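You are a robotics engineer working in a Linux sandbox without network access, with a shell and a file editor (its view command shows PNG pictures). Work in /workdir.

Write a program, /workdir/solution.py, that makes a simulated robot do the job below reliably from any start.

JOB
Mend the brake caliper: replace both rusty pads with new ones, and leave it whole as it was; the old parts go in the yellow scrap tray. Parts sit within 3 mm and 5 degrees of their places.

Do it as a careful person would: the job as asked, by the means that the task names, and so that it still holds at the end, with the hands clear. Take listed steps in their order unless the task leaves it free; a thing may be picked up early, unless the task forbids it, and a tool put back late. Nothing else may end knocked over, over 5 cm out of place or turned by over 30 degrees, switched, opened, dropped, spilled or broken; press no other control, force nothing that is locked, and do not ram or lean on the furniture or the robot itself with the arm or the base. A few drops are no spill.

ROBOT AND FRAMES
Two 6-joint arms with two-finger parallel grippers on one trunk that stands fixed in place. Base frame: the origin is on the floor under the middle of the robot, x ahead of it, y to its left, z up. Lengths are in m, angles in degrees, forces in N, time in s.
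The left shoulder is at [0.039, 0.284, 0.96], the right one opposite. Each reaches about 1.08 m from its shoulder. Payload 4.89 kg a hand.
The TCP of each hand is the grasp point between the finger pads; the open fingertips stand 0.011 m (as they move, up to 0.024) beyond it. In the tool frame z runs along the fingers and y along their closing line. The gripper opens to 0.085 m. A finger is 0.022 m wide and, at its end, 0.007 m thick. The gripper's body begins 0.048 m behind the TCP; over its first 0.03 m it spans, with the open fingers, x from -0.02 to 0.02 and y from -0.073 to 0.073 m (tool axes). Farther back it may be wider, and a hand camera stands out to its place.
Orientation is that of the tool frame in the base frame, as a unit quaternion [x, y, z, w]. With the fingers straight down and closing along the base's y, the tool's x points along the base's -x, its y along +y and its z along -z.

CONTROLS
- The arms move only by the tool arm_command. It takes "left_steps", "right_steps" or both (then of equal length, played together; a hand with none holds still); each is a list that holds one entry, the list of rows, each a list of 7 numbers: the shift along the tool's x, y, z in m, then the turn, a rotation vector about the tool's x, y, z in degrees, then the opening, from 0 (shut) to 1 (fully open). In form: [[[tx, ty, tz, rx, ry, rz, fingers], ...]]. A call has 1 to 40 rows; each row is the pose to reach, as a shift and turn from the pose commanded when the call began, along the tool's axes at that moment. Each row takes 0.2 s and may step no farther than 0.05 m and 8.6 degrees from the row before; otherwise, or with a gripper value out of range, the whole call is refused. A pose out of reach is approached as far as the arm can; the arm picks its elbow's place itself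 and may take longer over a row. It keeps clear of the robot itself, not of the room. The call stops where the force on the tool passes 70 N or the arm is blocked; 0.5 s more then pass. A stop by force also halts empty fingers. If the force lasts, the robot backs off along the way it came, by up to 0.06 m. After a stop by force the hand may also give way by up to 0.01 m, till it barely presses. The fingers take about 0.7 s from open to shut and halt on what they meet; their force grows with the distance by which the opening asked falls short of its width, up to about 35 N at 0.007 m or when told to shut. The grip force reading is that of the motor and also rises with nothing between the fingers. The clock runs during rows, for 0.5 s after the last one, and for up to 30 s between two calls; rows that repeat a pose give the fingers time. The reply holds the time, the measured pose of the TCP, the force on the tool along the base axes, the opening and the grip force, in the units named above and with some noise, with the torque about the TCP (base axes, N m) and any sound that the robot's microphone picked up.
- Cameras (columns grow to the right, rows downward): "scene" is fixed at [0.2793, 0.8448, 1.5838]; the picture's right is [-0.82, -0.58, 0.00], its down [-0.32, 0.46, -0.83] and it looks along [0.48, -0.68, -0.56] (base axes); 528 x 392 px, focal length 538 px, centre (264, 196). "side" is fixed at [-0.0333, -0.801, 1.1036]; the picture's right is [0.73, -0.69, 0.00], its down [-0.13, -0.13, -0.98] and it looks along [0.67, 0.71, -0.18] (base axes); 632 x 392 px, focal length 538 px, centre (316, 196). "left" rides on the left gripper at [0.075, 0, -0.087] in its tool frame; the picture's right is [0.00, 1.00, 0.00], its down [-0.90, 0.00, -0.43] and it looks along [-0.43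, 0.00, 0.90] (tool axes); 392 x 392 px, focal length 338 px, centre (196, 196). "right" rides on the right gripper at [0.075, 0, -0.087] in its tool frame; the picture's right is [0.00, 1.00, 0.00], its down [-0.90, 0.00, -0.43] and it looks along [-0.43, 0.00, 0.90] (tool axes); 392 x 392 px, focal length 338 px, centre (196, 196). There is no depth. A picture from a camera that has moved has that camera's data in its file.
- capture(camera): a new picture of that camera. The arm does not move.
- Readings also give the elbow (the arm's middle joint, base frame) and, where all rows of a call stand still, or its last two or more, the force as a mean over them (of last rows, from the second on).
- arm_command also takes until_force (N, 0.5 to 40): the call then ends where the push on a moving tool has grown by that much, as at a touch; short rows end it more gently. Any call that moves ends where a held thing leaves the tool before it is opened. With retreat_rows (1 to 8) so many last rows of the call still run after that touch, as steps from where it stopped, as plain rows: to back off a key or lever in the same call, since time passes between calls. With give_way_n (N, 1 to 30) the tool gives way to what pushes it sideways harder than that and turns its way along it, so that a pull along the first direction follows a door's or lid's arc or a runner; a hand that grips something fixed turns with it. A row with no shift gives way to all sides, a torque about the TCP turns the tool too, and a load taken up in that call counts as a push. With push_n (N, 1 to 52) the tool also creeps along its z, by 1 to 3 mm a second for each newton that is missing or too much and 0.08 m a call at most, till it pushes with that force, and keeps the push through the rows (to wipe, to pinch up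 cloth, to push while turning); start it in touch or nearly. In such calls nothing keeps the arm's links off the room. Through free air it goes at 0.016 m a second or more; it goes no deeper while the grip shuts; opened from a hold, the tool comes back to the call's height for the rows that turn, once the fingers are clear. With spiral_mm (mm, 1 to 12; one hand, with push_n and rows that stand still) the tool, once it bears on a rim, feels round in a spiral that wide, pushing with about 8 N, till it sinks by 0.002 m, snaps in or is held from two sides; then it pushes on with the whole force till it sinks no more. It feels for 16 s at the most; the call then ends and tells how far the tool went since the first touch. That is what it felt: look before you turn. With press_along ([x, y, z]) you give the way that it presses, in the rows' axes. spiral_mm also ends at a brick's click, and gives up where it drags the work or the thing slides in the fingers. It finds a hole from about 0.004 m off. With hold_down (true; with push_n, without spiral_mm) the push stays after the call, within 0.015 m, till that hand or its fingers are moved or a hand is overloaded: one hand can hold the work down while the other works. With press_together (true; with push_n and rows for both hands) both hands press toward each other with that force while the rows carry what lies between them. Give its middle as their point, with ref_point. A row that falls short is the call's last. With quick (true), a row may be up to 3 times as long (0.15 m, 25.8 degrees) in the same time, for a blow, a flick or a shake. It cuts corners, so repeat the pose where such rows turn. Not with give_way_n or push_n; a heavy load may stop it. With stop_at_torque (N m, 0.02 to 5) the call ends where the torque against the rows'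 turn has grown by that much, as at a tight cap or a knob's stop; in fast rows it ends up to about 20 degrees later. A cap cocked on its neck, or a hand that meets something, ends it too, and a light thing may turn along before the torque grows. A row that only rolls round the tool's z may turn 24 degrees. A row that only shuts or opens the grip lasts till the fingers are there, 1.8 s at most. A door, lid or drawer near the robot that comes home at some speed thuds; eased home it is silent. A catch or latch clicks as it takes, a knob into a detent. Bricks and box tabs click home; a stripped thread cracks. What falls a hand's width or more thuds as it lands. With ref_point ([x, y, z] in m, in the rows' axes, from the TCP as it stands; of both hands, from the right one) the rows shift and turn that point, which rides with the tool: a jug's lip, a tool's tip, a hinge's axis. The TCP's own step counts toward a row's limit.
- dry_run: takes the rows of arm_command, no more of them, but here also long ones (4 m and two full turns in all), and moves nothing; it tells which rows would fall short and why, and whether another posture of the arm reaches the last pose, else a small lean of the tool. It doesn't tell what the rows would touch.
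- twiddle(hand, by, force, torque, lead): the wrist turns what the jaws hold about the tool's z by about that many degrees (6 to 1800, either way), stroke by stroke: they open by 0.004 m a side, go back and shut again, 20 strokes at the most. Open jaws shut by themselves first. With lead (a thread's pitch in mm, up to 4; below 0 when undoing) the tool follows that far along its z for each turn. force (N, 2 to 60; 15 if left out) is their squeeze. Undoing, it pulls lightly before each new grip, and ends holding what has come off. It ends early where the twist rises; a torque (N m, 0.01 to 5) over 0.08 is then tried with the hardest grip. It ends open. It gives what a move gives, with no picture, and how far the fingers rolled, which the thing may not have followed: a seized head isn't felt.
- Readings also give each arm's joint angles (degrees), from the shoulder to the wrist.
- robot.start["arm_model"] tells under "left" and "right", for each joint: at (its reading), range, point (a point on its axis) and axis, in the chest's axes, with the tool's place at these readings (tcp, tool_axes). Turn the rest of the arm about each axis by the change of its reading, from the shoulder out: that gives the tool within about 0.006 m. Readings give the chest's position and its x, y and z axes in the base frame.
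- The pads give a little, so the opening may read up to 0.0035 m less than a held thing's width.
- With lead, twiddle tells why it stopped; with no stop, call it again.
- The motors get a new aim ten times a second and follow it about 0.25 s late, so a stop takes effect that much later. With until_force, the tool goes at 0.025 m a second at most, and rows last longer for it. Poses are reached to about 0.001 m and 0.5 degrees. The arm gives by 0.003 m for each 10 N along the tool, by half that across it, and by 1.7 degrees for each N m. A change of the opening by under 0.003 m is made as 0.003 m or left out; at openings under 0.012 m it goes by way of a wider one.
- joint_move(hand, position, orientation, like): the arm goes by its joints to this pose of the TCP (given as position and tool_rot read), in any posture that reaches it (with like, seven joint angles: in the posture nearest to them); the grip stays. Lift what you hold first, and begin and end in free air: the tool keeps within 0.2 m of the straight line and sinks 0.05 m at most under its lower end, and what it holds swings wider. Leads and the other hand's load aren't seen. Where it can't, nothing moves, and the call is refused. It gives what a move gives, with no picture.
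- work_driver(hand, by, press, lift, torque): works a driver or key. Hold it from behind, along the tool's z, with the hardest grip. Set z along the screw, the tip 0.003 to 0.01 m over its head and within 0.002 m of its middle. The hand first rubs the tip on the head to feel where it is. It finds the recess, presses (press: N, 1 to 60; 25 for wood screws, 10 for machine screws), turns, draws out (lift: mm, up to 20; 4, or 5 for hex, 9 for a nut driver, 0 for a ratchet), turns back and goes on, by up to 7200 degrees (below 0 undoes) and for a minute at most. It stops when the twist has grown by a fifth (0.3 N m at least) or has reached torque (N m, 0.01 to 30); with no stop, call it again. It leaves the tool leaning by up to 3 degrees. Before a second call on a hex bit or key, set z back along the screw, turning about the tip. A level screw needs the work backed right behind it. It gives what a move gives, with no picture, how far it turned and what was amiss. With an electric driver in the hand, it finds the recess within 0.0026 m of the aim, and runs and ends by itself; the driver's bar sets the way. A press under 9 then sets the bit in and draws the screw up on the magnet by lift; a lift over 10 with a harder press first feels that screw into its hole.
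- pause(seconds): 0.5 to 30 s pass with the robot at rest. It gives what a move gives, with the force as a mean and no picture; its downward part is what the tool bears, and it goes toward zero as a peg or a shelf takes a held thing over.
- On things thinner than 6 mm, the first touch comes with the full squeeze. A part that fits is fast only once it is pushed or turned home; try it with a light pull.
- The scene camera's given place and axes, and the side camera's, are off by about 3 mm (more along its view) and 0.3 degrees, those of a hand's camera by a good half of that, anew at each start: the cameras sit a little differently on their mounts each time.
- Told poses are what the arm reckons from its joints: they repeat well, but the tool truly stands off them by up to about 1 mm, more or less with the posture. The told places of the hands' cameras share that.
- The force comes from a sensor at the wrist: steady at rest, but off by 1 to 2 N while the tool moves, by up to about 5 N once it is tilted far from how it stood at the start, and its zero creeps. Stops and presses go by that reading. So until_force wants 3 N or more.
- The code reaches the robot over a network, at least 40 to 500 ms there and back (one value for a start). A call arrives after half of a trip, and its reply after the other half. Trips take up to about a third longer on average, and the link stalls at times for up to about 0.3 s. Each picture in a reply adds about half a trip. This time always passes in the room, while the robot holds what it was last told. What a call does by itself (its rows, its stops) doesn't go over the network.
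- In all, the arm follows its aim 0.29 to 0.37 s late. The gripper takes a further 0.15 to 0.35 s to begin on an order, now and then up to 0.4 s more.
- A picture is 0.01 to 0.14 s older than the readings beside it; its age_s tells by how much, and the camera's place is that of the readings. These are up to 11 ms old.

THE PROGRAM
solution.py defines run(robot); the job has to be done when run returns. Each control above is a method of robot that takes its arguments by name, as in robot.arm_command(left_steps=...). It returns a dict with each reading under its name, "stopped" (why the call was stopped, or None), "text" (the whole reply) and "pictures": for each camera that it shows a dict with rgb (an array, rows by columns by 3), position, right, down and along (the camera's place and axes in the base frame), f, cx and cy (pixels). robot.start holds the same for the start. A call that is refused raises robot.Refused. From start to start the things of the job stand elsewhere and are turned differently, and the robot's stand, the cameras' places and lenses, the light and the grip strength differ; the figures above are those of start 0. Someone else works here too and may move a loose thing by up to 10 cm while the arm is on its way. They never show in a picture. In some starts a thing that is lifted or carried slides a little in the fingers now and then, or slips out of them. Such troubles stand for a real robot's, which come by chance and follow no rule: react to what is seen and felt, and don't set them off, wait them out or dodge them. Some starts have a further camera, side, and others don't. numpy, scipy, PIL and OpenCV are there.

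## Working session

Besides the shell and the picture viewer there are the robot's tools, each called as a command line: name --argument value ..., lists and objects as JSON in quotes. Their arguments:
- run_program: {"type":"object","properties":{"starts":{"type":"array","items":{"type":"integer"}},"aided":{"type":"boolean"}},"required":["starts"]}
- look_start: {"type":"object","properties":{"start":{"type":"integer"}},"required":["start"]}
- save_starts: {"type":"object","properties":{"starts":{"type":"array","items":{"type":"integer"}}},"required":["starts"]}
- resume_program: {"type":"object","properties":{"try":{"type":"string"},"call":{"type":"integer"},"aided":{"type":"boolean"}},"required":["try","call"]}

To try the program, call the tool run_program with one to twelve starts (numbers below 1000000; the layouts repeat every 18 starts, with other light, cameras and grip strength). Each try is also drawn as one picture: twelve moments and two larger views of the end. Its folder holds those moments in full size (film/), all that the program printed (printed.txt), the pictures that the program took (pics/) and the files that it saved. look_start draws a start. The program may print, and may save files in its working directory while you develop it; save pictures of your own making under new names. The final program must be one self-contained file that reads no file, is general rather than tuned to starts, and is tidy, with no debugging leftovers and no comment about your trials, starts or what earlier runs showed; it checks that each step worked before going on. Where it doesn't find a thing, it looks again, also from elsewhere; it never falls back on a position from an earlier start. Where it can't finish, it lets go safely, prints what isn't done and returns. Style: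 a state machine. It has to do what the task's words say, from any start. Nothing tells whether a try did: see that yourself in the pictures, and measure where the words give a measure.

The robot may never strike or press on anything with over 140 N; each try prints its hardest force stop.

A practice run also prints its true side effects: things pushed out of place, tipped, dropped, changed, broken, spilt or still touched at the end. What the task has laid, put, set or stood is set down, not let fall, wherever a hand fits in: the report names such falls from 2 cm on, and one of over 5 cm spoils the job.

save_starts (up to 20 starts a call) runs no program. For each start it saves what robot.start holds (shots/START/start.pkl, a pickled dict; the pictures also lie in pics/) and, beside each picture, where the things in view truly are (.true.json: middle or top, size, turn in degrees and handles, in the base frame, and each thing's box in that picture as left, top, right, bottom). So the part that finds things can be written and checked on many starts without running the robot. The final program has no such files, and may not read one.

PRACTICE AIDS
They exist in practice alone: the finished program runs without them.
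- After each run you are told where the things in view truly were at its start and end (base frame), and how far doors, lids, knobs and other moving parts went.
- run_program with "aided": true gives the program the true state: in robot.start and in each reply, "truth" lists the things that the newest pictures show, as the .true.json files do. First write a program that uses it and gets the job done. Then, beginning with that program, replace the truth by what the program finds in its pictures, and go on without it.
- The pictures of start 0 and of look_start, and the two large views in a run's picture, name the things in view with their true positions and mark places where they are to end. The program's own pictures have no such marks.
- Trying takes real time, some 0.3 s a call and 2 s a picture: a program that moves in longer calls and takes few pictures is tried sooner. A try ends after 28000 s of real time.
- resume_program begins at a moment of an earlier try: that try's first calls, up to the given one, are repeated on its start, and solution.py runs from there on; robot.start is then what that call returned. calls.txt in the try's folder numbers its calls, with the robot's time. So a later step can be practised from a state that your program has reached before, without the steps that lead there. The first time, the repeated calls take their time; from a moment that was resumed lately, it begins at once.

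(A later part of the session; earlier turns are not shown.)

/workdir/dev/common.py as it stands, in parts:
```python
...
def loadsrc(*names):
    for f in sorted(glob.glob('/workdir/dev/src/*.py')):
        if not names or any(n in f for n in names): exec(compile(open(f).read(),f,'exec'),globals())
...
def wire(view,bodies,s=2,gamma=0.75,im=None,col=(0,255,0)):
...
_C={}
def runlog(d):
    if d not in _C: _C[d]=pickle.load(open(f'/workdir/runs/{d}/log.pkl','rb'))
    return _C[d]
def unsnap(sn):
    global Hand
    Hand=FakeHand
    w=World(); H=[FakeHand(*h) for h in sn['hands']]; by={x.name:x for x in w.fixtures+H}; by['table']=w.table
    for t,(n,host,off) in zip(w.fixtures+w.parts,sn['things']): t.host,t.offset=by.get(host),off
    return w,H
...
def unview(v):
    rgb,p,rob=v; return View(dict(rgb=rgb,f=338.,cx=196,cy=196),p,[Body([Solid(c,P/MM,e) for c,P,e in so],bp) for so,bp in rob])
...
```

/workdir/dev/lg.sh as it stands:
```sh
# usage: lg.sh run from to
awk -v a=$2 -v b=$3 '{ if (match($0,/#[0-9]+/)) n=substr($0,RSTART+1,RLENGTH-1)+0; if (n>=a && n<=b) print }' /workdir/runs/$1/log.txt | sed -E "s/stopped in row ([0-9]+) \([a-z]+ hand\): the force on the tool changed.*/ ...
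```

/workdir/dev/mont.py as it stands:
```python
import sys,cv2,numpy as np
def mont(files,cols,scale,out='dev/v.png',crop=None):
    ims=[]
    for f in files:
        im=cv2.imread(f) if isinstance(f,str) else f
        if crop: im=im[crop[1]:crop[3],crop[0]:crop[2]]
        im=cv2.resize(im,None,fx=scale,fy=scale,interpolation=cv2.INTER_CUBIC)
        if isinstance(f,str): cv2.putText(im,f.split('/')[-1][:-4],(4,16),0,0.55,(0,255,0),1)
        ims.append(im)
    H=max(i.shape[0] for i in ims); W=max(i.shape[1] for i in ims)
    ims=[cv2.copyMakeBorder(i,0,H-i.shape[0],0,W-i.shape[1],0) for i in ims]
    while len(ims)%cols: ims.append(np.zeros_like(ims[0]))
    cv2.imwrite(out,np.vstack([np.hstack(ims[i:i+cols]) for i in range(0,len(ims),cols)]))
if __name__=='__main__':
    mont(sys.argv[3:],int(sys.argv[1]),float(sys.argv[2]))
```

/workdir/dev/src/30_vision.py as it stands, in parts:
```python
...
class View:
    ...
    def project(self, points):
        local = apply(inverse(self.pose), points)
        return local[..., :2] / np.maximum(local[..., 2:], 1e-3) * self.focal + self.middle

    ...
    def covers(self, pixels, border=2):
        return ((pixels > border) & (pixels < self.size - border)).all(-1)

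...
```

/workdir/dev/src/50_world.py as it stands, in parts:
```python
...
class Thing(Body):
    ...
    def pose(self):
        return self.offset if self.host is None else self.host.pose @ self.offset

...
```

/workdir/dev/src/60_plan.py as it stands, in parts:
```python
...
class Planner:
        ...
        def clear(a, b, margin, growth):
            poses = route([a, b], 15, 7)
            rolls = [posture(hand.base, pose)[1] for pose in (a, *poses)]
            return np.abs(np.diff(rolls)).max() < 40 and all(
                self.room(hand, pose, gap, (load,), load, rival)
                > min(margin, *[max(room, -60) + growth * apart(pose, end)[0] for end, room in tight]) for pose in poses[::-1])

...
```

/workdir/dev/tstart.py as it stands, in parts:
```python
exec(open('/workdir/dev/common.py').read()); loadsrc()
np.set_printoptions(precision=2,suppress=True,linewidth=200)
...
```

run_program --starts '[330,202,517,333,336,337,338]' --aided true

```text
start 330: the program ran to its end; ended at 967 s after 301 calls; force stops 0; side effects: none; picture: runs/019_start330/film.png
truly, at the start (base frame, m): red caliper middle [0.904, -0.179, 0.784], turned -57.0 degrees; new blue pad middle [0.842, 0.14, 0.787], turned -90.0 degrees; new blue pad middle [0.778, 0.14, 0.787], turned 90.0 degrees; pad pin middle [0.884, -0.161, 0.82], turned -57.0 degrees; pad pin middle [0.912, -0.205, 0.82], turned -57.0 degrees; rusty pad middle [0.923, -0.167, 0.807], turned -57.0 degrees; rusty pad middle [0.885, -0.191, 0.807], turned 123.0 degrees; scrap top [0.703, -0.08, 0.744], turned -90.0 degrees; yellow scrap tray middle [0.703, -0.08, 0.754], turned -90.0 degrees
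truly, at the end (base frame, m): red caliper middle [0.905, -0.18, 0.784], turned -57.0 degrees; new blue pad middle [0.81, -0.005, 0.747], turned -94.0 degrees; new blue pad middle [0.778, 0.14, 0.787], turned 90.0 degrees; pad pin middle [0.819, -0.27, 0.761], turned -90.0 degrees; pad pin middle [0.819, -0.31, 0.762], turned -90.0 degrees; rusty pad middle [0.702, -0.031, 0.748], turned -180.0 degrees; rusty pad middle [0.702, -0.139, 0.748], turned -180.0 degrees; scrap top [0.703, -0.08, 0.744], turned -90.0 degrees
#100 (let fall)
#103 fit_pad: the new pad slipped out of the fingers
#118 fit_pad: no hand can take the new pad to its place
#132 fit_pad: no hand can take the new pad to its place
#146 fit_pad: no hand can take the new pad to its place
#160 fit_pad: no hand can take the new pad to its place
#174 fit_pad: no hand can take the new pad to its place
#188 fit_pad: no hand can take the new pad to its place
#202 fit_pad: no hand can take the new pad to its place
#216 fit_pad: no hand can take the new pad to its place
#230 fit_pad: no hand can take the new pad to its place
#244 fit_pad: no hand can take the new pad to its place
#258 fit_pad: no hand can take the new pad to its place
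#272 fit_pad: no hand can take the new pad to its place
#286 fit_pad: no hand can take the new pad to its place
#300 fit_pad: no hand can take the new pad to its place
#301 Not done: 0 rusty pad(s) not in the tray, 2 new pad(s) not fitted, 2 pin(s) not home.

start 202: the program ran to its end; ended at 1027 s after 393 calls; force stops 0; side effects: none; picture: runs/019_start202/film.png
truly, at the start (base frame, m): red caliper middle [0.874, 0.115, 0.784], turned -17.0 degrees; new blue pad middle [0.66, 0.042, 0.787], turned 0.0 degrees; new blue pad middle [0.66, -0.022, 0.787], turned 180.0 degrees; pad pin middle [0.847, 0.116, 0.82], turned -17.0 degrees; pad pin middle [0.897, 0.101, 0.82], turned -17.0 degrees; rusty pad middle [0.881, 0.137, 0.807], turned -17.0 degrees; rusty pad middle [0.867, 0.094, 0.807], turned 163.0 degrees; scrap top [0.88, -0.097, 0.744], turned 0.0 degrees; brake pad leaflet middle [0.831, 0.365, 0.873], turned 5.0 degrees
truly, at the end (base frame, m): red caliper middle [0.875, 0.114, 0.784], turned -17.0 degrees; new blue pad middle [0.881, 0.132, 0.807], turned -17.0 degrees; new blue pad middle [0.869, 0.095, 0.807], turned 163.0 degrees; pad pin middle [0.898, 0.1, 0.82], turned -17.0 degrees; pad pin middle [0.848, 0.115, 0.82], turned -17.0 degrees; rusty pad middle [0.833, -0.098, 0.748], turned -180.0 degrees; rusty pad middle [0.928, -0.098, 0.748], turned 0.0 degrees; scrap top [0.88, -0.097, 0.744], turned 0.0 degrees
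#44 draw_pin: the pin is stuck
#80 draw_pin: the pin is stuck
#115 draw_pin: the pin slipped out of the fingers
#150 draw_pin: the pin slipped out of the fingers
#327 (let fall)
#330 thread_pin: the pin slipped out of the fingers
#393 Both pads are changed.

start 517: the program ran to its end; ended at 619 s after 234 calls; force stops 0; side effects: none; picture: runs/019_start517/film.png
truly, at the start (base frame, m): red caliper middle [0.873, 0.098, 0.784], turned 27.0 degrees; new blue pad middle [0.66, 0.042, 0.787], turned 0.0 degrees; new blue pad middle [0.66, -0.022, 0.787], turned 180.0 degrees; pad pin middle [0.853, 0.08, 0.82], turned 27.0 degrees; pad pin middle [0.899, 0.104, 0.82], turned 27.0 degrees; rusty pad middle [0.863, 0.118, 0.807], turned 27.0 degrees; rusty pad middle [0.883, 0.078, 0.807], turned -153.0 degrees; scrap top [0.88, -0.097, 0.744], turned 0.0 degrees; brake pad leaflet middle [0.707, 0.35, 0.873], turned 3.0 degrees
truly, at the end (base frame, m): red caliper middle [0.874, 0.098, 0.784], turned 27.0 degrees; new blue pad middle [0.865, 0.114, 0.807], turned 28.0 degrees; new blue pad middle [0.882, 0.081, 0.807], turned -153.0 degrees; pad pin middle [0.9, 0.103, 0.82], turned 27.0 degrees; pad pin middle [0.854, 0.079, 0.82], turned 27.0 degrees; rusty pad middle [0.926, -0.098, 0.748], turned -90.0 degrees; rusty pad middle [0.832, -0.095, 0.748], turned 0.0 degrees; scrap top [0.88, -0.097, 0.744], turned 0.0 degrees; brake pad leaflet middle [0.707, 0.35, 0.873], turned 3.0 degrees
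#107 (let fall)
#110 fit_pad: the new pad slipped out of the fingers
#136 (let fall)
#139 fit_pad: the new pad slipped out of the fingers
#234 Both pads are changed.

start 333: the program ran to its end; ended at 1232 s after 462 calls; force stops 0; side effects: none; picture: runs/019_start333/film.png
truly, at the start (base frame, m): red caliper middle [0.905, -0.09, 0.784], turned -97.0 degrees; new blue pad middle [0.842, 0.19, 0.787], turned -90.0 degrees; new blue pad middle [0.778, 0.19, 0.787], turned 90.0 degrees; pad pin middle [0.901, -0.063, 0.82], turned -97.0 degrees; pad pin middle [0.895, -0.115, 0.82], turned -97.0 degrees; rusty pad middle [0.927, -0.093, 0.807], turned -97.0 degrees; rusty pad middle [0.883, -0.087, 0.807], turned 83.0 degrees; scrap top [0.703, -0.03, 0.744], turned -90.0 degrees; yellow scrap tray middle [0.703, -0.03, 0.754], turned -90.0 degrees
truly, at the end (base frame, m): red caliper middle [0.905, -0.09, 0.784], turned -97.0 degrees; new blue pad middle [0.925, -0.092, 0.807], turned -97.0 degrees; new blue pad middle [0.886, -0.089, 0.807], turned 83.0 degrees; pad pin middle [0.726, -0.202, 0.745], turned -38.0 degrees; pad pin middle [0.895, -0.115, 0.82], turned -97.0 degrees; rusty pad middle [0.703, 0.019, 0.748], turned -179.0 degrees; rusty pad middle [0.705, -0.086, 0.748], turned -179.0 degrees; scrap top [0.703, -0.027, 0.744], turned -89.0 degrees
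#116 (let fall)
#119 fit_pad: the new pad slipped out of the fingers
#140 fit_pad: the new pad slipped out of the fingers
#161 fit_pad: the new pad slipped out of the fingers
#182 fit_pad: the new pad slipped out of the fingers
#203 fit_pad: the new pad slipped out of the fingers
#262 (let fall)
#265 thread_pin: the pin slipped out of the fingers
#321 (let fall)
#324 thread_pin: the pin slipped out of the fingers
#347 thread_pin: the fingers missed the pin
#369 thread_pin: the fingers missed the pin
#391 thread_pin: the fingers missed the pin
#405 thread_pin: no hand can take the pin to its place
#419 thread_pin: no hand can take the pin to its place
#433 thread_pin: no hand can take the pin to its place
#447 thread_pin: no hand can take the pin to its place
#461 thread_pin: no hand can take the pin to its place
#462 Not done: 0 rusty pad(s) not in the tray, 0 new pad(s) not fitted, 1 pin(s) not home.

start 336: the program ran to its end; ended at 744 s after 312 calls; force stops 0; side effects: bp worn1 was dropped, not set down; picture: runs/019_start336/film.png
truly, at the start (base frame, m): red caliper middle [0.897, -0.107, 0.784], turned -98.0 degrees; new blue pad middle [0.842, 0.14, 0.787], turned -90.0 degrees; new blue pad middle [0.778, 0.14, 0.787], turned 90.0 degrees; pad pin middle [0.893, -0.08, 0.82], turned -98.0 degrees; pad pin middle [0.886, -0.131, 0.82], turned -98.0 degrees; rusty pad middle [0.919, -0.11, 0.807], turned -98.0 degrees; rusty pad middle [0.875, -0.104, 0.807], turned 82.0 degrees; scrap top [0.703, -0.08, 0.744], turned -90.0 degrees; yellow scrap tray middle [0.703, -0.08, 0.754], turned -90.0 degrees
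truly, at the end (base frame, m): red caliper middle [0.897, -0.107, 0.784], turned -98.0 degrees; new blue pad middle [0.842, 0.14, 0.787], turned -90.0 degrees; new blue pad middle [0.81, -0.062, 0.769], turned -114.0 degrees; pad pin middle [0.819, -0.27, 0.762], turned -90.0 degrees; pad pin middle [0.82, -0.311, 0.761], turned -90.0 degrees; rusty pad middle [0.726, -0.12, 0.764], turned -171.0 degrees; rusty pad middle [0.702, -0.139, 0.748], turned -179.0 degrees; scrap top [0.703, -0.08, 0.744], turned -90.0 degrees
#74 scrap_pad: the rusty pad slipped out of the fingers
#95 scrap_pad: the rusty pad slipped out of the fingers
#129 (let fall)
#132 scrap_pad: the rusty pad slipped out of the fingers
#154 (let fall)
#157 fit_pad: the new pad slipped out of the fingers
#171 fit_pad: no hand can take the new pad to its place
#185 fit_pad: no hand can take the new pad to its place
#199 fit_pad: no hand can take the new pad to its place
#213 fit_pad: no hand can take the new pad to its place
#227 fit_pad: no hand can take the new pad to its place
#241 fit_pad: no hand can take the new pad to its place
#255 fit_pad: no hand can take the new pad to its place
#269 fit_pad: no hand can take the new pad to its place
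#283 fit_pad: no hand can take the new pad to its place
#297 fit_pad: no hand can take the new pad to its place
#311 fit_pad: no hand can take the new pad to its place
#312 Not done: 0 rusty pad(s) not in the tray, 2 new pad(s) not fitted, 2 pin(s) not home.

start 337: the program ran to its end; ended at 1081 s after 397 calls; force stops 0; side effects: none; picture: runs/019_start337/film.png
truly, at the start (base frame, m): red caliper middle [0.873, 0.098, 0.784], turned 27.0 degrees; new blue pad middle [0.66, 0.042, 0.787], turned 0.0 degrees; new blue pad middle [0.66, -0.022, 0.787], turned 180.0 degrees; pad pin middle [0.853, 0.08, 0.82], turned 27.0 degrees; pad pin middle [0.899, 0.104, 0.82], turned 27.0 degrees; rusty pad middle [0.863, 0.118, 0.807], turned 27.0 degrees; rusty pad middle [0.883, 0.078, 0.807], turned -153.0 degrees; scrap top [0.88, -0.097, 0.744], turned 0.0 degrees; brake pad leaflet middle [0.707, 0.35, 0.873], turned 3.0 degrees
truly, at the end (base frame, m): red caliper middle [0.874, 0.098, 0.784], turned 27.0 degrees; new blue pad middle [0.865, 0.115, 0.807], turned 27.0 degrees; new blue pad middle [0.883, 0.081, 0.807], turned -153.0 degrees; pad pin middle [0.92, 0.065, 0.819], turned 28.0 degrees; pad pin middle [0.854, 0.079, 0.82], turned 27.0 degrees; rusty pad middle [0.932, -0.097, 0.748], turned -94.0 degrees; rusty pad middle [0.835, -0.09, 0.748], turned 0.0 degrees; scrap top [0.882, -0.093, 0.744], turned 0.0 degrees; brake pad leaflet middle [0.709, 0.36, 0.873], turned 2.0 degrees
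#164 (let fall)
#167 thread_pin: the pin slipped out of the fingers
#190 thread_pin: the fingers missed the pin
#225 thread_pin: the pin slipped out of the fingers
#242 thread_pin: no hand can take the pin to its place
#256 thread_pin: no hand can take the pin to its place
#270 thread_pin: no hand can take the pin to its place
#284 thread_pin: no hand can take the pin to its place
#298 thread_pin: no hand can take the pin to its place
#312 thread_pin: no hand can take the pin to its place
#326 thread_pin: no hand can take the pin to its place
#340 thread_pin: no hand can take the pin to its place
#354 thread_pin: no hand can take the pin to its place
#368 thread_pin: no hand can take the pin to its place
#382 thread_pin: no hand can take the pin to its place
#396 thread_pin: no hand can take the pin to its place
#397 Not done: 0 rusty pad(s) not in the tray, 0 new pad(s) not fitted, 1 pin(s) not home.

start 338: the program ran to its end; ended at 801 s after 304 calls; force stops 0; side effects: bp worn1 was dropped, not set down; bp worn2 was dropped, not set down; picture: runs/019_start338/film.png
truly, at the start (base frame, m): red caliper middle [0.925, -0.15, 0.784], turned -98.0 degrees; new blue pad middle [0.842, 0.09, 0.787], turned -90.0 degrees; new blue pad middle [0.778, 0.09, 0.787], turned 90.0 degrees; pad pin middle [0.921, -0.123, 0.82], turned -98.0 degrees; pad pin middle [0.914, -0.175, 0.82], turned -98.0 degrees; rusty pad middle [0.947, -0.153, 0.807], turned -98.0 degrees; rusty pad middle [0.902, -0.147, 0.807], turned 82.0 degrees; scrap top [0.738, -0.098, 0.744], turned -91.0 degrees; yellow scrap tray middle [0.738, -0.098, 0.754], turned -91.0 degrees
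truly, at the end (base frame, m): red caliper middle [0.926, -0.15, 0.784], turned -98.0 degrees; new blue pad middle [0.945, -0.152, 0.807], turned -98.0 degrees; new blue pad middle [0.906, -0.147, 0.807], turned 82.0 degrees; pad pin middle [0.922, -0.124, 0.82], turned -97.0 degrees; pad pin middle [0.915, -0.175, 0.82], turned -98.0 degrees; rusty pad middle [0.758, -0.126, 0.762], turned 24.0 degrees; rusty pad middle [0.738, -0.068, 0.748], turned 172.0 degrees; scrap top [0.737, -0.098, 0.744], turned -90.0 degrees
#75 (let fall)
#78 scrap_pad: the rusty pad slipped out of the fingers
#100 (let fall)
#103 scrap_pad: the rusty pad slipped out of the fingers
#153 (let fall)
#156 fit_pad: the new pad slipped out of the fingers
#178 (let fall)
#181 fit_pad: the new pad slipped out of the fingers
#304 Both pads are changed.
```

```bash
cd /workdir; bash dev/lg.sh 019_start333 117 210 150 | grep -v "find \|==" | head -24; echo ...; bash dev/lg.sh 019_start333 325 405 150 | grep -v "find \|==" | head -20; cat > /tmp/t.py <<'EOF'
exec(open('/workdir/dev/common.py').read()); loadsrc()
ims=[]; keep=[]
for r,n in (('019_start330',118),('019_start336',171),('019_start333',405),('019_start337',242),('019_start337',182),('019_start338',304)):
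    L=runlog(r); sn=[s for s in L['snaps'] if s['n']>=n][0]; w,H=unsnap(sn)
    e=[e for e in L['log'] if e['n']<=n and len(e['views'])>3][-1]; V=[unview(v) for v in e['views']]
    th=[p for p in w.parts[::-1] if p.known and (p.host in (None,w.table) or r.endswith('338') and p.host is w.tray)]
    th=([p for p in th if not(isinstance(p,Pin) and p.host is w.table and r.endswith('337'))] or th or w.pins)[0]
    if r.endswith('338'): th=max(w.old_pads,key=lambda p:(p.pose@p.middle)[2,3])
    keep.append((r,sn,(w.parts).index(th)))
    c0=(th.pose@th.middle)[:3,3]
    v=min([v for v in V if v.covers(v.project(c0),40)],key=lambda v:np.linalg.norm(v.origin-c0))
    im=wire(v,[th],s=3); c=(v.project(c0)*3).astype(int); x0,y0=np.clip(c-210,0,1176-420); ims.append(im[y0:y0+420,x0:x0+420]); _C.clear()
pickle.dump(keep,open('/workdir/dev/stuck.pkl','wb'))
mont(ims,3,1)
EOF
python3 /tmp/t.py
```

```text
!! #119 fit_pad: the new pad slipped out of the fingers
 #134 seek new pad q0.93 c0.59 err [0.4 0.7 -0.3] yaw -12.2/-160 tilt 88.1/88 in None [806.8 2.4 761.2] [-16.5 86.8 15.2] 7s
 #136 336s l {uf10} F[0.1 0.2 0.3] gap 37.8 
 #137 see new pad q0.97 err [0.3 0.1 -0.8] yaw 3.3/-160 tilt 86.9/88 in None [806.6 1.4 760.4] [-16.4 85.7 15.7]
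 #138 340s l {uf8} F[0. 0.2 0.4] gap 37.8 
 took new pad left tip [1.2 0. 75.9] t90 cam [0. 0. -1.] gap 24.0
 #140 342s l {uf15} F[-0.4 0.1 -0.2] gap 0.0 stopped in row 4 (left hand): the held thing left the tool; the comman
!! #140 fit_pad: the new pad slipped out of the fingers
 #155 seek new pad q0.95 c0.58 err [0.9 0.2 0.4] yaw -8.5/-163 tilt 87.8/88 in None [808.1 3.1 760.5] [-14.2 86.9 13. ] 6s
 #157 389s l {uf10} F[-0.3 -0.1 0.6] gap 38.1 
 #158 see new pad q0.97 err [0.2 -0.1 -0.8] yaw -2.4/-163 tilt 86.8/88 in None [807. 2.4 760.5] [-14.1 85.9 13.1]
 #159 392s l {uf8} F[0.2 0. 0.2] gap 38.1 
 took new pad left tip [1.2 0. 75.9] t90 cam [0. 0. -1.] gap 24.0
 #161 394s l {uf15} F[0. 0.2 -0.3] gap 0.0 stopped in row 4 (left hand): the held thing left the tool; the comman
!! #161 fit_pad: the new pad slipped out of the fingers
 #176 seek new pad q0.96 c0.58 err [0.6 0. 0.3] yaw -10.4/-163 tilt 88.0/88 in None [806.9 3.4 761. ] [-13.6 87.2 12.4] 7s
 #178 441s l {uf10} F[0.1 -0.1 0.5] gap 38.4 
 #179 see new pad q0.97 err [0.1 -0.4 -0.4] yaw 7.2/-163 tilt 86.7/88 in None [806.3 2.6 760.5] [-13.2 86. 13.1]
 #180 444s l {uf8} F[-0.8 0.5 3.1] gap 38.4 
 took new pad left tip [1.2 0. 75.9] t90 cam [0. 0. -1.] gap 24.0
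 #182 447s l {uf15} F[0.2 0.3 -0.3] gap 0.0 stopped in row 4 (left hand): the held thing left the tool; the comman
!! #182 fit_pad: the new pad slipped out of the fingers
 #197 seek new pad q0.95 c0.59 err [0.6 0.2 0.5] yaw -6.7/-164 tilt 87.8/87 in None [806. 3.7 760.8] [-13.4 87. 12.4] 6s
 #199 494s l {uf10} F[-0.4 -0.3 0.2] gap 38.4 
...
 #339 seek pin q0.81 c0.33 err [53.4 -46.3 2. ] yaw 121.9/40 tilt 34.9/87 in None [756.8 -177.4 750.9] [36.9 -20.5 117.4] 19s
 #342 887s r {uf10} F[-1.3 -0.4 0.7] gap 27.5 
 #343 see pin q0.00 c0.23 err [48.2 -47.2 2.6] yaw 126.5/40 tilt 34.6/87 in None [758.3 -178.7 750.2] [36.3 -21.8 121.1]
 #344 890s r {uf8} F[-1. 0.2 1.2] gap 27.5 
!! #347 thread_pin: the fingers missed the pin
 #361 seek pin q0.74 c0.34 err [-0.4 -0.2 0.1] yaw -132.2/50 tilt 2.9/87 in table [761. -170.6 7.4] [3.3 1.5 -132.2] 20s
 #364 961s r {uf10} F[-2.1 0.6 0.3] gap 28.2 
 #365 see pin q0.00 c0.43 err [-4.1 -2.8 0.1] yaw -133.9/50 tilt 2.9/87 in table [762.6 -167. 7.6] [3.3 1.5 -133.8]
 #366 964s r {uf8} F[-1.8 1. 0.2] gap 28.2 STOP8
!! #369 thread_pin: the fingers missed the pin
 #383 seek pin q0.82 c0.31 err [-0.9 -0.4 0. ] yaw -132.7/50 tilt 2.9/87 in table [761.4 -170.3 7.4] [3.4 1.5 -132.6] 19s
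 #386 1031s r {uf10} F[-0.9 -0.4 0. ] gap 27.5 
 #387 see pin q0.00 c0.38 err [-0.5 1.6 0. ] yaw -130.9/50 tilt 2.9/87 in table [761.7 -171. 7.4] [3.4 1.4 -130.9]
 #388 1035s r {uf8} F[-1. -1.5 0.6] gap 27.5 
!! #391 thread_pin: the fingers missed the pin
 #405 seek pin q0.80 c0.33 err [34.7 -44.5 11.8] yaw 164.8/52 tilt 26.5/87 in None [752.5 -163.1 750.6] [37.8 -5. 160.7] 20s
!! #405 thread_pin: no hand can take the pin to its place
```

View /workdir/dev/v.png

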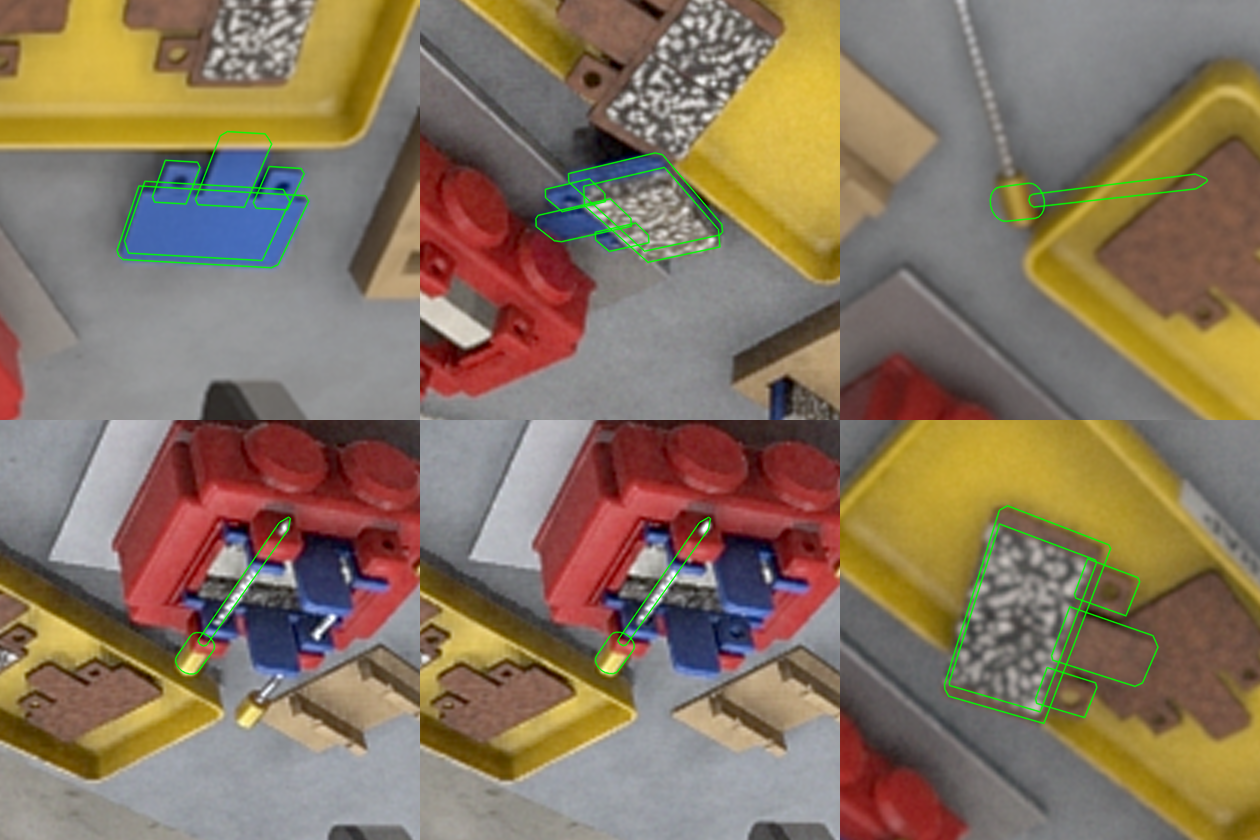

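```bash
cd /workdir; ls dev dev/src; wc -l dev/src/*; cat dev/build.sh; cat dev/src/10_geometry* dev/src/20_models*
```

```text
dev:
build.sh
calx.pkl
common.py
debug.py
e1.py
e2.py
e3.py
e4.py
e5.py
ed.py
exp_pull.py
fitcal.py
fitfing.py
fitfing2.py
fitpad.py
fitrest.py
found.pkl
fr.py
inhand.pkl
lg.sh
lib0.py
mont.py
padcases.pkl
reach.py
rect.py
sheet.py
sheet_left0.png
sheet_left1.png
sheet_right0.png
sheet_right1.png
sheet_scene0.png
sheet_scene1.png
sheet_side0.png
sheet_side1.png
src
src_v1
src_v2
src_v3
src_v4
stuck.pkl
t.py
tcol.py
tfind.py
tpad.py
tplan.py
tpoint.py
tstart.py
tstray.py
ttip.py
v.png
v1.png

dev/src:
10_geometry.py
20_models.py
30_vision.py
35_search.py
40_robot.py
45_hand.py
50_world.py
60_plan.py
70_eyes.py
80_job.py
  189 dev/src/10_geometry.py
   66 dev/src/20_models.py
  211 dev/src/30_vision.py
  177 dev/src/35_search.py
   69 dev/src/40_robot.py
   52 dev/src/45_hand.py
  135 dev/src/50_world.py
  301 dev/src/60_plan.py
  158 dev/src/70_eyes.py
  391 dev/src/80_job.py
 1749 total
cd /workdir; if [ "$1" = final ]; then cat dev/src/*.py > solution.py; else cat dev/src/*.py dev/debug.py > solution.py; fi; python3 -c "import ast;ast.parse(open('solution.py').read())"; wc -l solution.py
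"""Change both pads of a brake caliper with a two-armed robot."""
import contextlib
import functools
import itertools

import cv2
import numpy as np
from scipy.sparse.csgraph import dijkstra
from scipy.spatial import ConvexHull
from scipy.spatial.distance import cdist
from scipy.spatial.transform import Rotation

MM = 1e-3
X, Y, Z = np.eye(3)
HANDS = ("right", "left")


# ---------------------------------------------------------------- poses (4 x 4, metres, degrees)

def unit(v):
    v = np.asarray(v, float)
    return v / (np.linalg.norm(v, axis=-1, keepdims=True) + 1e-12)


def frame(place=(0, 0, 0), axes=None):
    pose = np.eye(4)
    pose[:3, 3] = place
    if axes is not None:
        pose[:3, :3] = axes
    return pose


def shift(x=0.0, y=0.0, z=0.0):
    """A shift given in millimetres."""
    return frame(np.array([x, y, z]) * MM)


def turn(axis, degrees):
    return frame(axes=cv2.Rodrigues(unit(axis) * np.radians(degrees))[0])


def inverse(pose):
    return frame(-pose[:3, :3].T @ pose[:3, 3], pose[:3, :3].T)


def apply(pose, points):
    return np.asarray(points) @ pose[:3, :3].T + pose[:3, 3]


def moved(pose, by):
    return frame(pose[:3, 3] + by, pose[:3, :3])


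def raised(pose, mm):
    return moved(pose, Z * mm * MM)


def heading(v):
    return np.degrees(np.arctan2(v[1], v[0]))


def upright(place, yaw):
    return frame(place) @ turn(Z, yaw)


def rigid(pose):
    """A pose rid of the rounding errors in its axes."""
    return frame(pose[:3, 3], Rotation.from_matrix(pose[:3, :3]).as_matrix())


def levelled(pose):
    """A pose rolled about its x till its y is level."""
    across = unit(np.cross(Z, pose[:3, 0]))
    return frame(pose[:3, 3], np.column_stack([pose[:3, 0], across, np.cross(pose[:3, 0], across)]))


def rotation_vector(pose):
    return Rotation.from_matrix(pose[:3, :3]).as_rotvec(degrees=True)


def angle_between(a, b):
    return np.degrees(np.arccos(np.clip(unit(a) @ unit(b), -1, 1)))


def apart(a, b):
    """Distance (mm) and angle (degrees) between two poses."""
    return np.linalg.norm(a[:3, 3] - b[:3, 3]) / MM, np.linalg.norm(rotation_vector(inverse(a) @ b))


def route(waypoints, mm, degrees):
    """Poses along straight lines between waypoints, at most so far apart. The first is left out."""
    poses = []
    for a, b in zip(waypoints, waypoints[1:]):
        distance, angle = apart(a, b)
        count = int(max(distance / mm, angle / degrees)) + 1
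        twist = rotation_vector(inverse(a) @ b)
        for share in np.arange(1, count + 1) / count:
            poses.append(moved(a, share * (b - a)[:3, 3]) @ turn(twist, share * angle))
    return poses


# ---------------------------------------------------------------- shapes (given in millimetres)

class Solid:
    """A convex piece of one colour. Pieces that are not `exact` hide things but give no outline."""

    def __init__(self, colour, points, exact=True):
        points = np.asarray(points, float) * MM
        hull = ConvexHull(points)
        self.colour, self.exact = colour, exact
        self.points = points[hull.vertices]
        self.planes = hull.equations[np.unique(hull.equations.round(6), axis=0, return_index=True)[1]]
        self.low, self.high = self.points.min(0), self.points.max(0)
        self.centre = (self.low + self.high) / 2
        self.radius = np.linalg.norm(self.points - self.centre, axis=1).max()


def box(colour, xs, ys, zs, rounding=0.0, exact=True):
    low, high = np.sort(np.array([xs, ys, zs], float)).T
    signs = np.array(list(itertools.product((-1, 1), repeat=3)))
    corners = (low + high) / 2 + signs * ((high - low) / 2 - rounding)
    octant = unit([d for d in itertools.product((0, 1), repeat=3) if any(d)]) * rounding * 1.03
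    return Solid(colour, (corners[:, None] + signs[:, None] * np.minimum(octant, rounding)).reshape(-1, 3), exact)


def lathe(colour, profile, y=0.0, z=0.0, sides=20, exact=True):
    """A round piece along x, from (x, radius) pairs."""
    angles = np.arange(sides) * 2 * np.pi / sides
    return Solid(colour, [(x, y + r * np.cos(a), z + r * np.sin(a)) for x, r in profile for a in angles], exact)


def plate(colour, xs, half_outline, y=0.0, exact=True):
    """A flat piece across x, mirrored about y, from (half width, z) pairs."""
    return Solid(colour, [(x, y + s * w, z) for x in xs for s in (-1, 1) for w, z in half_outline], exact)


class Body:
    """Solids at a pose."""

    def __init__(self, solids, pose):
        self.solids, self.pose = solids, pose

    def at(self, pose):
        return Body(self.solids, pose)

    @property
    def place(self):
        return self.pose[:3, 3]


def cast(bodies, origin, rays):
    """Depth, in ray lengths, and colour of what each ray meets first."""
    depth, colour = np.full(len(rays), np.inf), np.full(len(rays), "", "U8")
    lengths = np.linalg.norm(rays, axis=1)
    for body in bodies:
        start, ways = apply(inverse(body.pose), origin), rays @ body.pose[:3, :3]
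        for solid in body.solids:
            to = solid.centre - start
            reach = to @ to - solid.radius ** 2
            near = np.flatnonzero(ways @ to > np.sqrt(reach) * lengths) if reach > 0 else np.arange(len(rays))
            if not len(near):
                continue
            slope = ways[near] @ solid.planes[:, :3].T
            slope[slope == 0] = 1e-12
            t = -(solid.planes[:, :3] @ start + solid.planes[:, 3]) / slope
            enter, leave = np.where(slope < 0, t, -np.inf).max(1), np.where(slope > 0, t, np.inf).min(1)
            hit = (enter < leave) & (enter > 0) & (enter < depth[near])
            depth[near[hit]], colour[near[hit]] = enter[hit], solid.colour
    return depth, colour


def clearance(balls, bodies, horizon=0.03):
    """The least gap between balls (x, y, z, radius) and bodies, `horizon` at the most."""
    least = horizon
    for body in bodies:
        low, high = np.array([s.low for s in body.solids]), np.array([s.high for s in body.solids])
        centres, radii = apply(inverse(body.pose), balls[:, :3]), balls[:, 3]
        near = np.maximum(low.min(0) - centres, centres - high.max(0)).max(1) - radii < least
        if not near.any():
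            continue
        centres, radii = centres[near], radii[near]
        outside = np.maximum(low[:, None] - centres, centres - high[:, None])
        gaps = np.linalg.norm(np.maximum(outside, 0), axis=2) + np.minimum(outside.max(2), 0) - radii
        for solid, gap in zip(body.solids, gaps):
            close = gap < least
            if close.any():
                faces = (centres[close] @ solid.planes[:, :3].T + solid.planes[:, 3]).max(1) - radii[close]
                least = min(least, np.maximum(gap[close], faces).min())
    return least


# ---------------------------------------------------------------- the things of the job (millimetres)

SIDES = (-1, 1)

# Caliper: the pins go in along x, z is up from the table.
CALIPER = [
    box("steel", (-75, 75), (-95, 95), (0, 9), exact=False),
    box("red", (-46, 46), (-70, 70), (22, 26), 1.9),
    box("pocket", (-31, 31), (-46, 46), (9, 26.5), exact=False),
    box("steel", (-10.5, 10.5), (-36, 36), (26, 65), exact=False),
    box("brass", (18, 27), (-61, -52), (66, 86), exact=False),
    *[box("red", (30 * s, 52 * s), (-62, 62), (25, 68), 4.5) for s in SIDES],
    *[box("red", (-40, 40), (45 * s, 70 * s), (25, 68), 4.5) for s in SIDES],
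    *[box("red", (-18, 18), (37 * s, 46 * s), (26, 65), exact=False) for s in SIDES],
    *[lathe("red", [(45 * s, 20), (54.7 * s, 20), (59.7 * s, 16.7)], 24 * t, 46.7, 24) for s in SIDES for t in SIDES],
    *[box("red", (31 * s, 43 * s), (26 * t - 9, 26 * t + 9), (60, 89), 1.5) for s in SIDES for t in SIDES],
]
PIN_SEATS = [shift(-53, 26 * s, 80) for s in SIDES]
PAD_SEATS = [shift(24, 0, 26) @ turn(Z, 180), shift(-24, 0, 26)]

# Pin: from the middle of its head, x towards its point.
PIN = [lathe("brass", [(-10, 5.9), (-9, 6.8), (9, 6.8), (10, 5.9)]), lathe("steel", [(10, 2.5), (97, 2.5), (102, 0.6)], sides=8)]
# How a pin may lie on the rest, from its seat: as it should, further back, or with its head on the first rib.
PIN_RESTING = [shift(), shift(-6), *[shift(along, 0, 6) @ turn(Y, 6) for along in (7, 13, 19)]]
# Till it is so far out of the caliper, a pin sits tight. Once it is loose, its head sags, which makes it look further out.
PIN_TIGHT, PIN_LOOSE, PIN_SAG = 42, 51, shift(4, 0, -5.5) @ turn(Y, -4.5)
PIN_LYING = shift(z=7.4) @ turn(Y, 2.9)


def pad_solids(colour, lining):
    """A pad from the middle of its plate's foot: x towards the lining, z towards the tab."""
    return [plate(colour, (-2.2, 2.2), [(40.2, 0.6), (43, 3), (43, 46.3)]),
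            plate(colour, (-2.2, 2.2), [(12, 40), (12, 79.3), (9.3, 82)]),
            *[plate(colour, (-2.2, 2.2), [(8.1, 40), (8.1, 63)], 26.2 * s) for s in SIDES],
            box("lining", (2.2, 2.2 + lining), (-36.4, 36.4), (1.5, 42.1))]


NEW_PAD, OLD_PAD = pad_solids("blue", 10), pad_solids("rust", 3)

RACK = [box("wood", (-57, 57), (-58, 58), (0, 6)), box("wood", (-22, 22), (-58, 58), (0, 24.5)),
        *[box("wood", (42 * s, 57 * s), (-58, 58), (0, 24.5)) for s in SIDES],
        *[box("wood", (-57, 57), (45 * s, 58 * s), (0, 24.5)) for s in SIDES]]
RACK_SEATS = [shift(37, 0, 6) @ turn(Z, 180), shift(-37, 0, 6)]

REST = [box("wood", (-50, 50), (-40, 40), (0, 4)),
        box("wood", (-19.8, -13.3), (-40, 40), (0, 22)), box("wood", (33.4, 40), (-40, 40), (0, 22))]
REST_SEATS = [shift(-32.5, 20 * s, 21.5) for s in SIDES]

TRAY = [box("yellow", (-55, 55), (-118, 118), (0, 4)),
        *[Solid("yellow", [(x * s, y * t, z) for t in SIDES for x, y, z in
                           ((52, 116, 0), (55, 116, 0), (58, 122, 28), (62.5, 120, 28))]) for s in SIDES],
        *[Solid("yellow", [(x * t, y * s, z) for t in SIDES for x, y, z in
                           ((52, 115, 0), (52, 118, 0), (60, 121, 28), (58, 125.5, 28))]) for s in SIDES]]


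def sheet(colour, ys, ups, lift=0):
    """A patch on the leaflet, a leaning card that faces -x."""
    return Solid(colour, [(0.448 * up - 97 - lift + x, y, 0.894 * up) for x in (0, 2) for y in ys for up in ups], False)


LEAFLET = [sheet("paper", (-210, 210), (0, 297)), box("paper", (-95, 97), (-210, 210), (0, 4), exact=False),
           sheet("red", (80, 157), (180, 206), 1), sheet("red", (37, 143), (60, 86), 1),
           sheet("red", (-83, -63), (40, 106), 1), sheet("red", (-157, -137), (40, 106), 1)]
TABLE = [box("table", (-2000, 2000), (-2000, 2000), (-60, 0), exact=False)]
```

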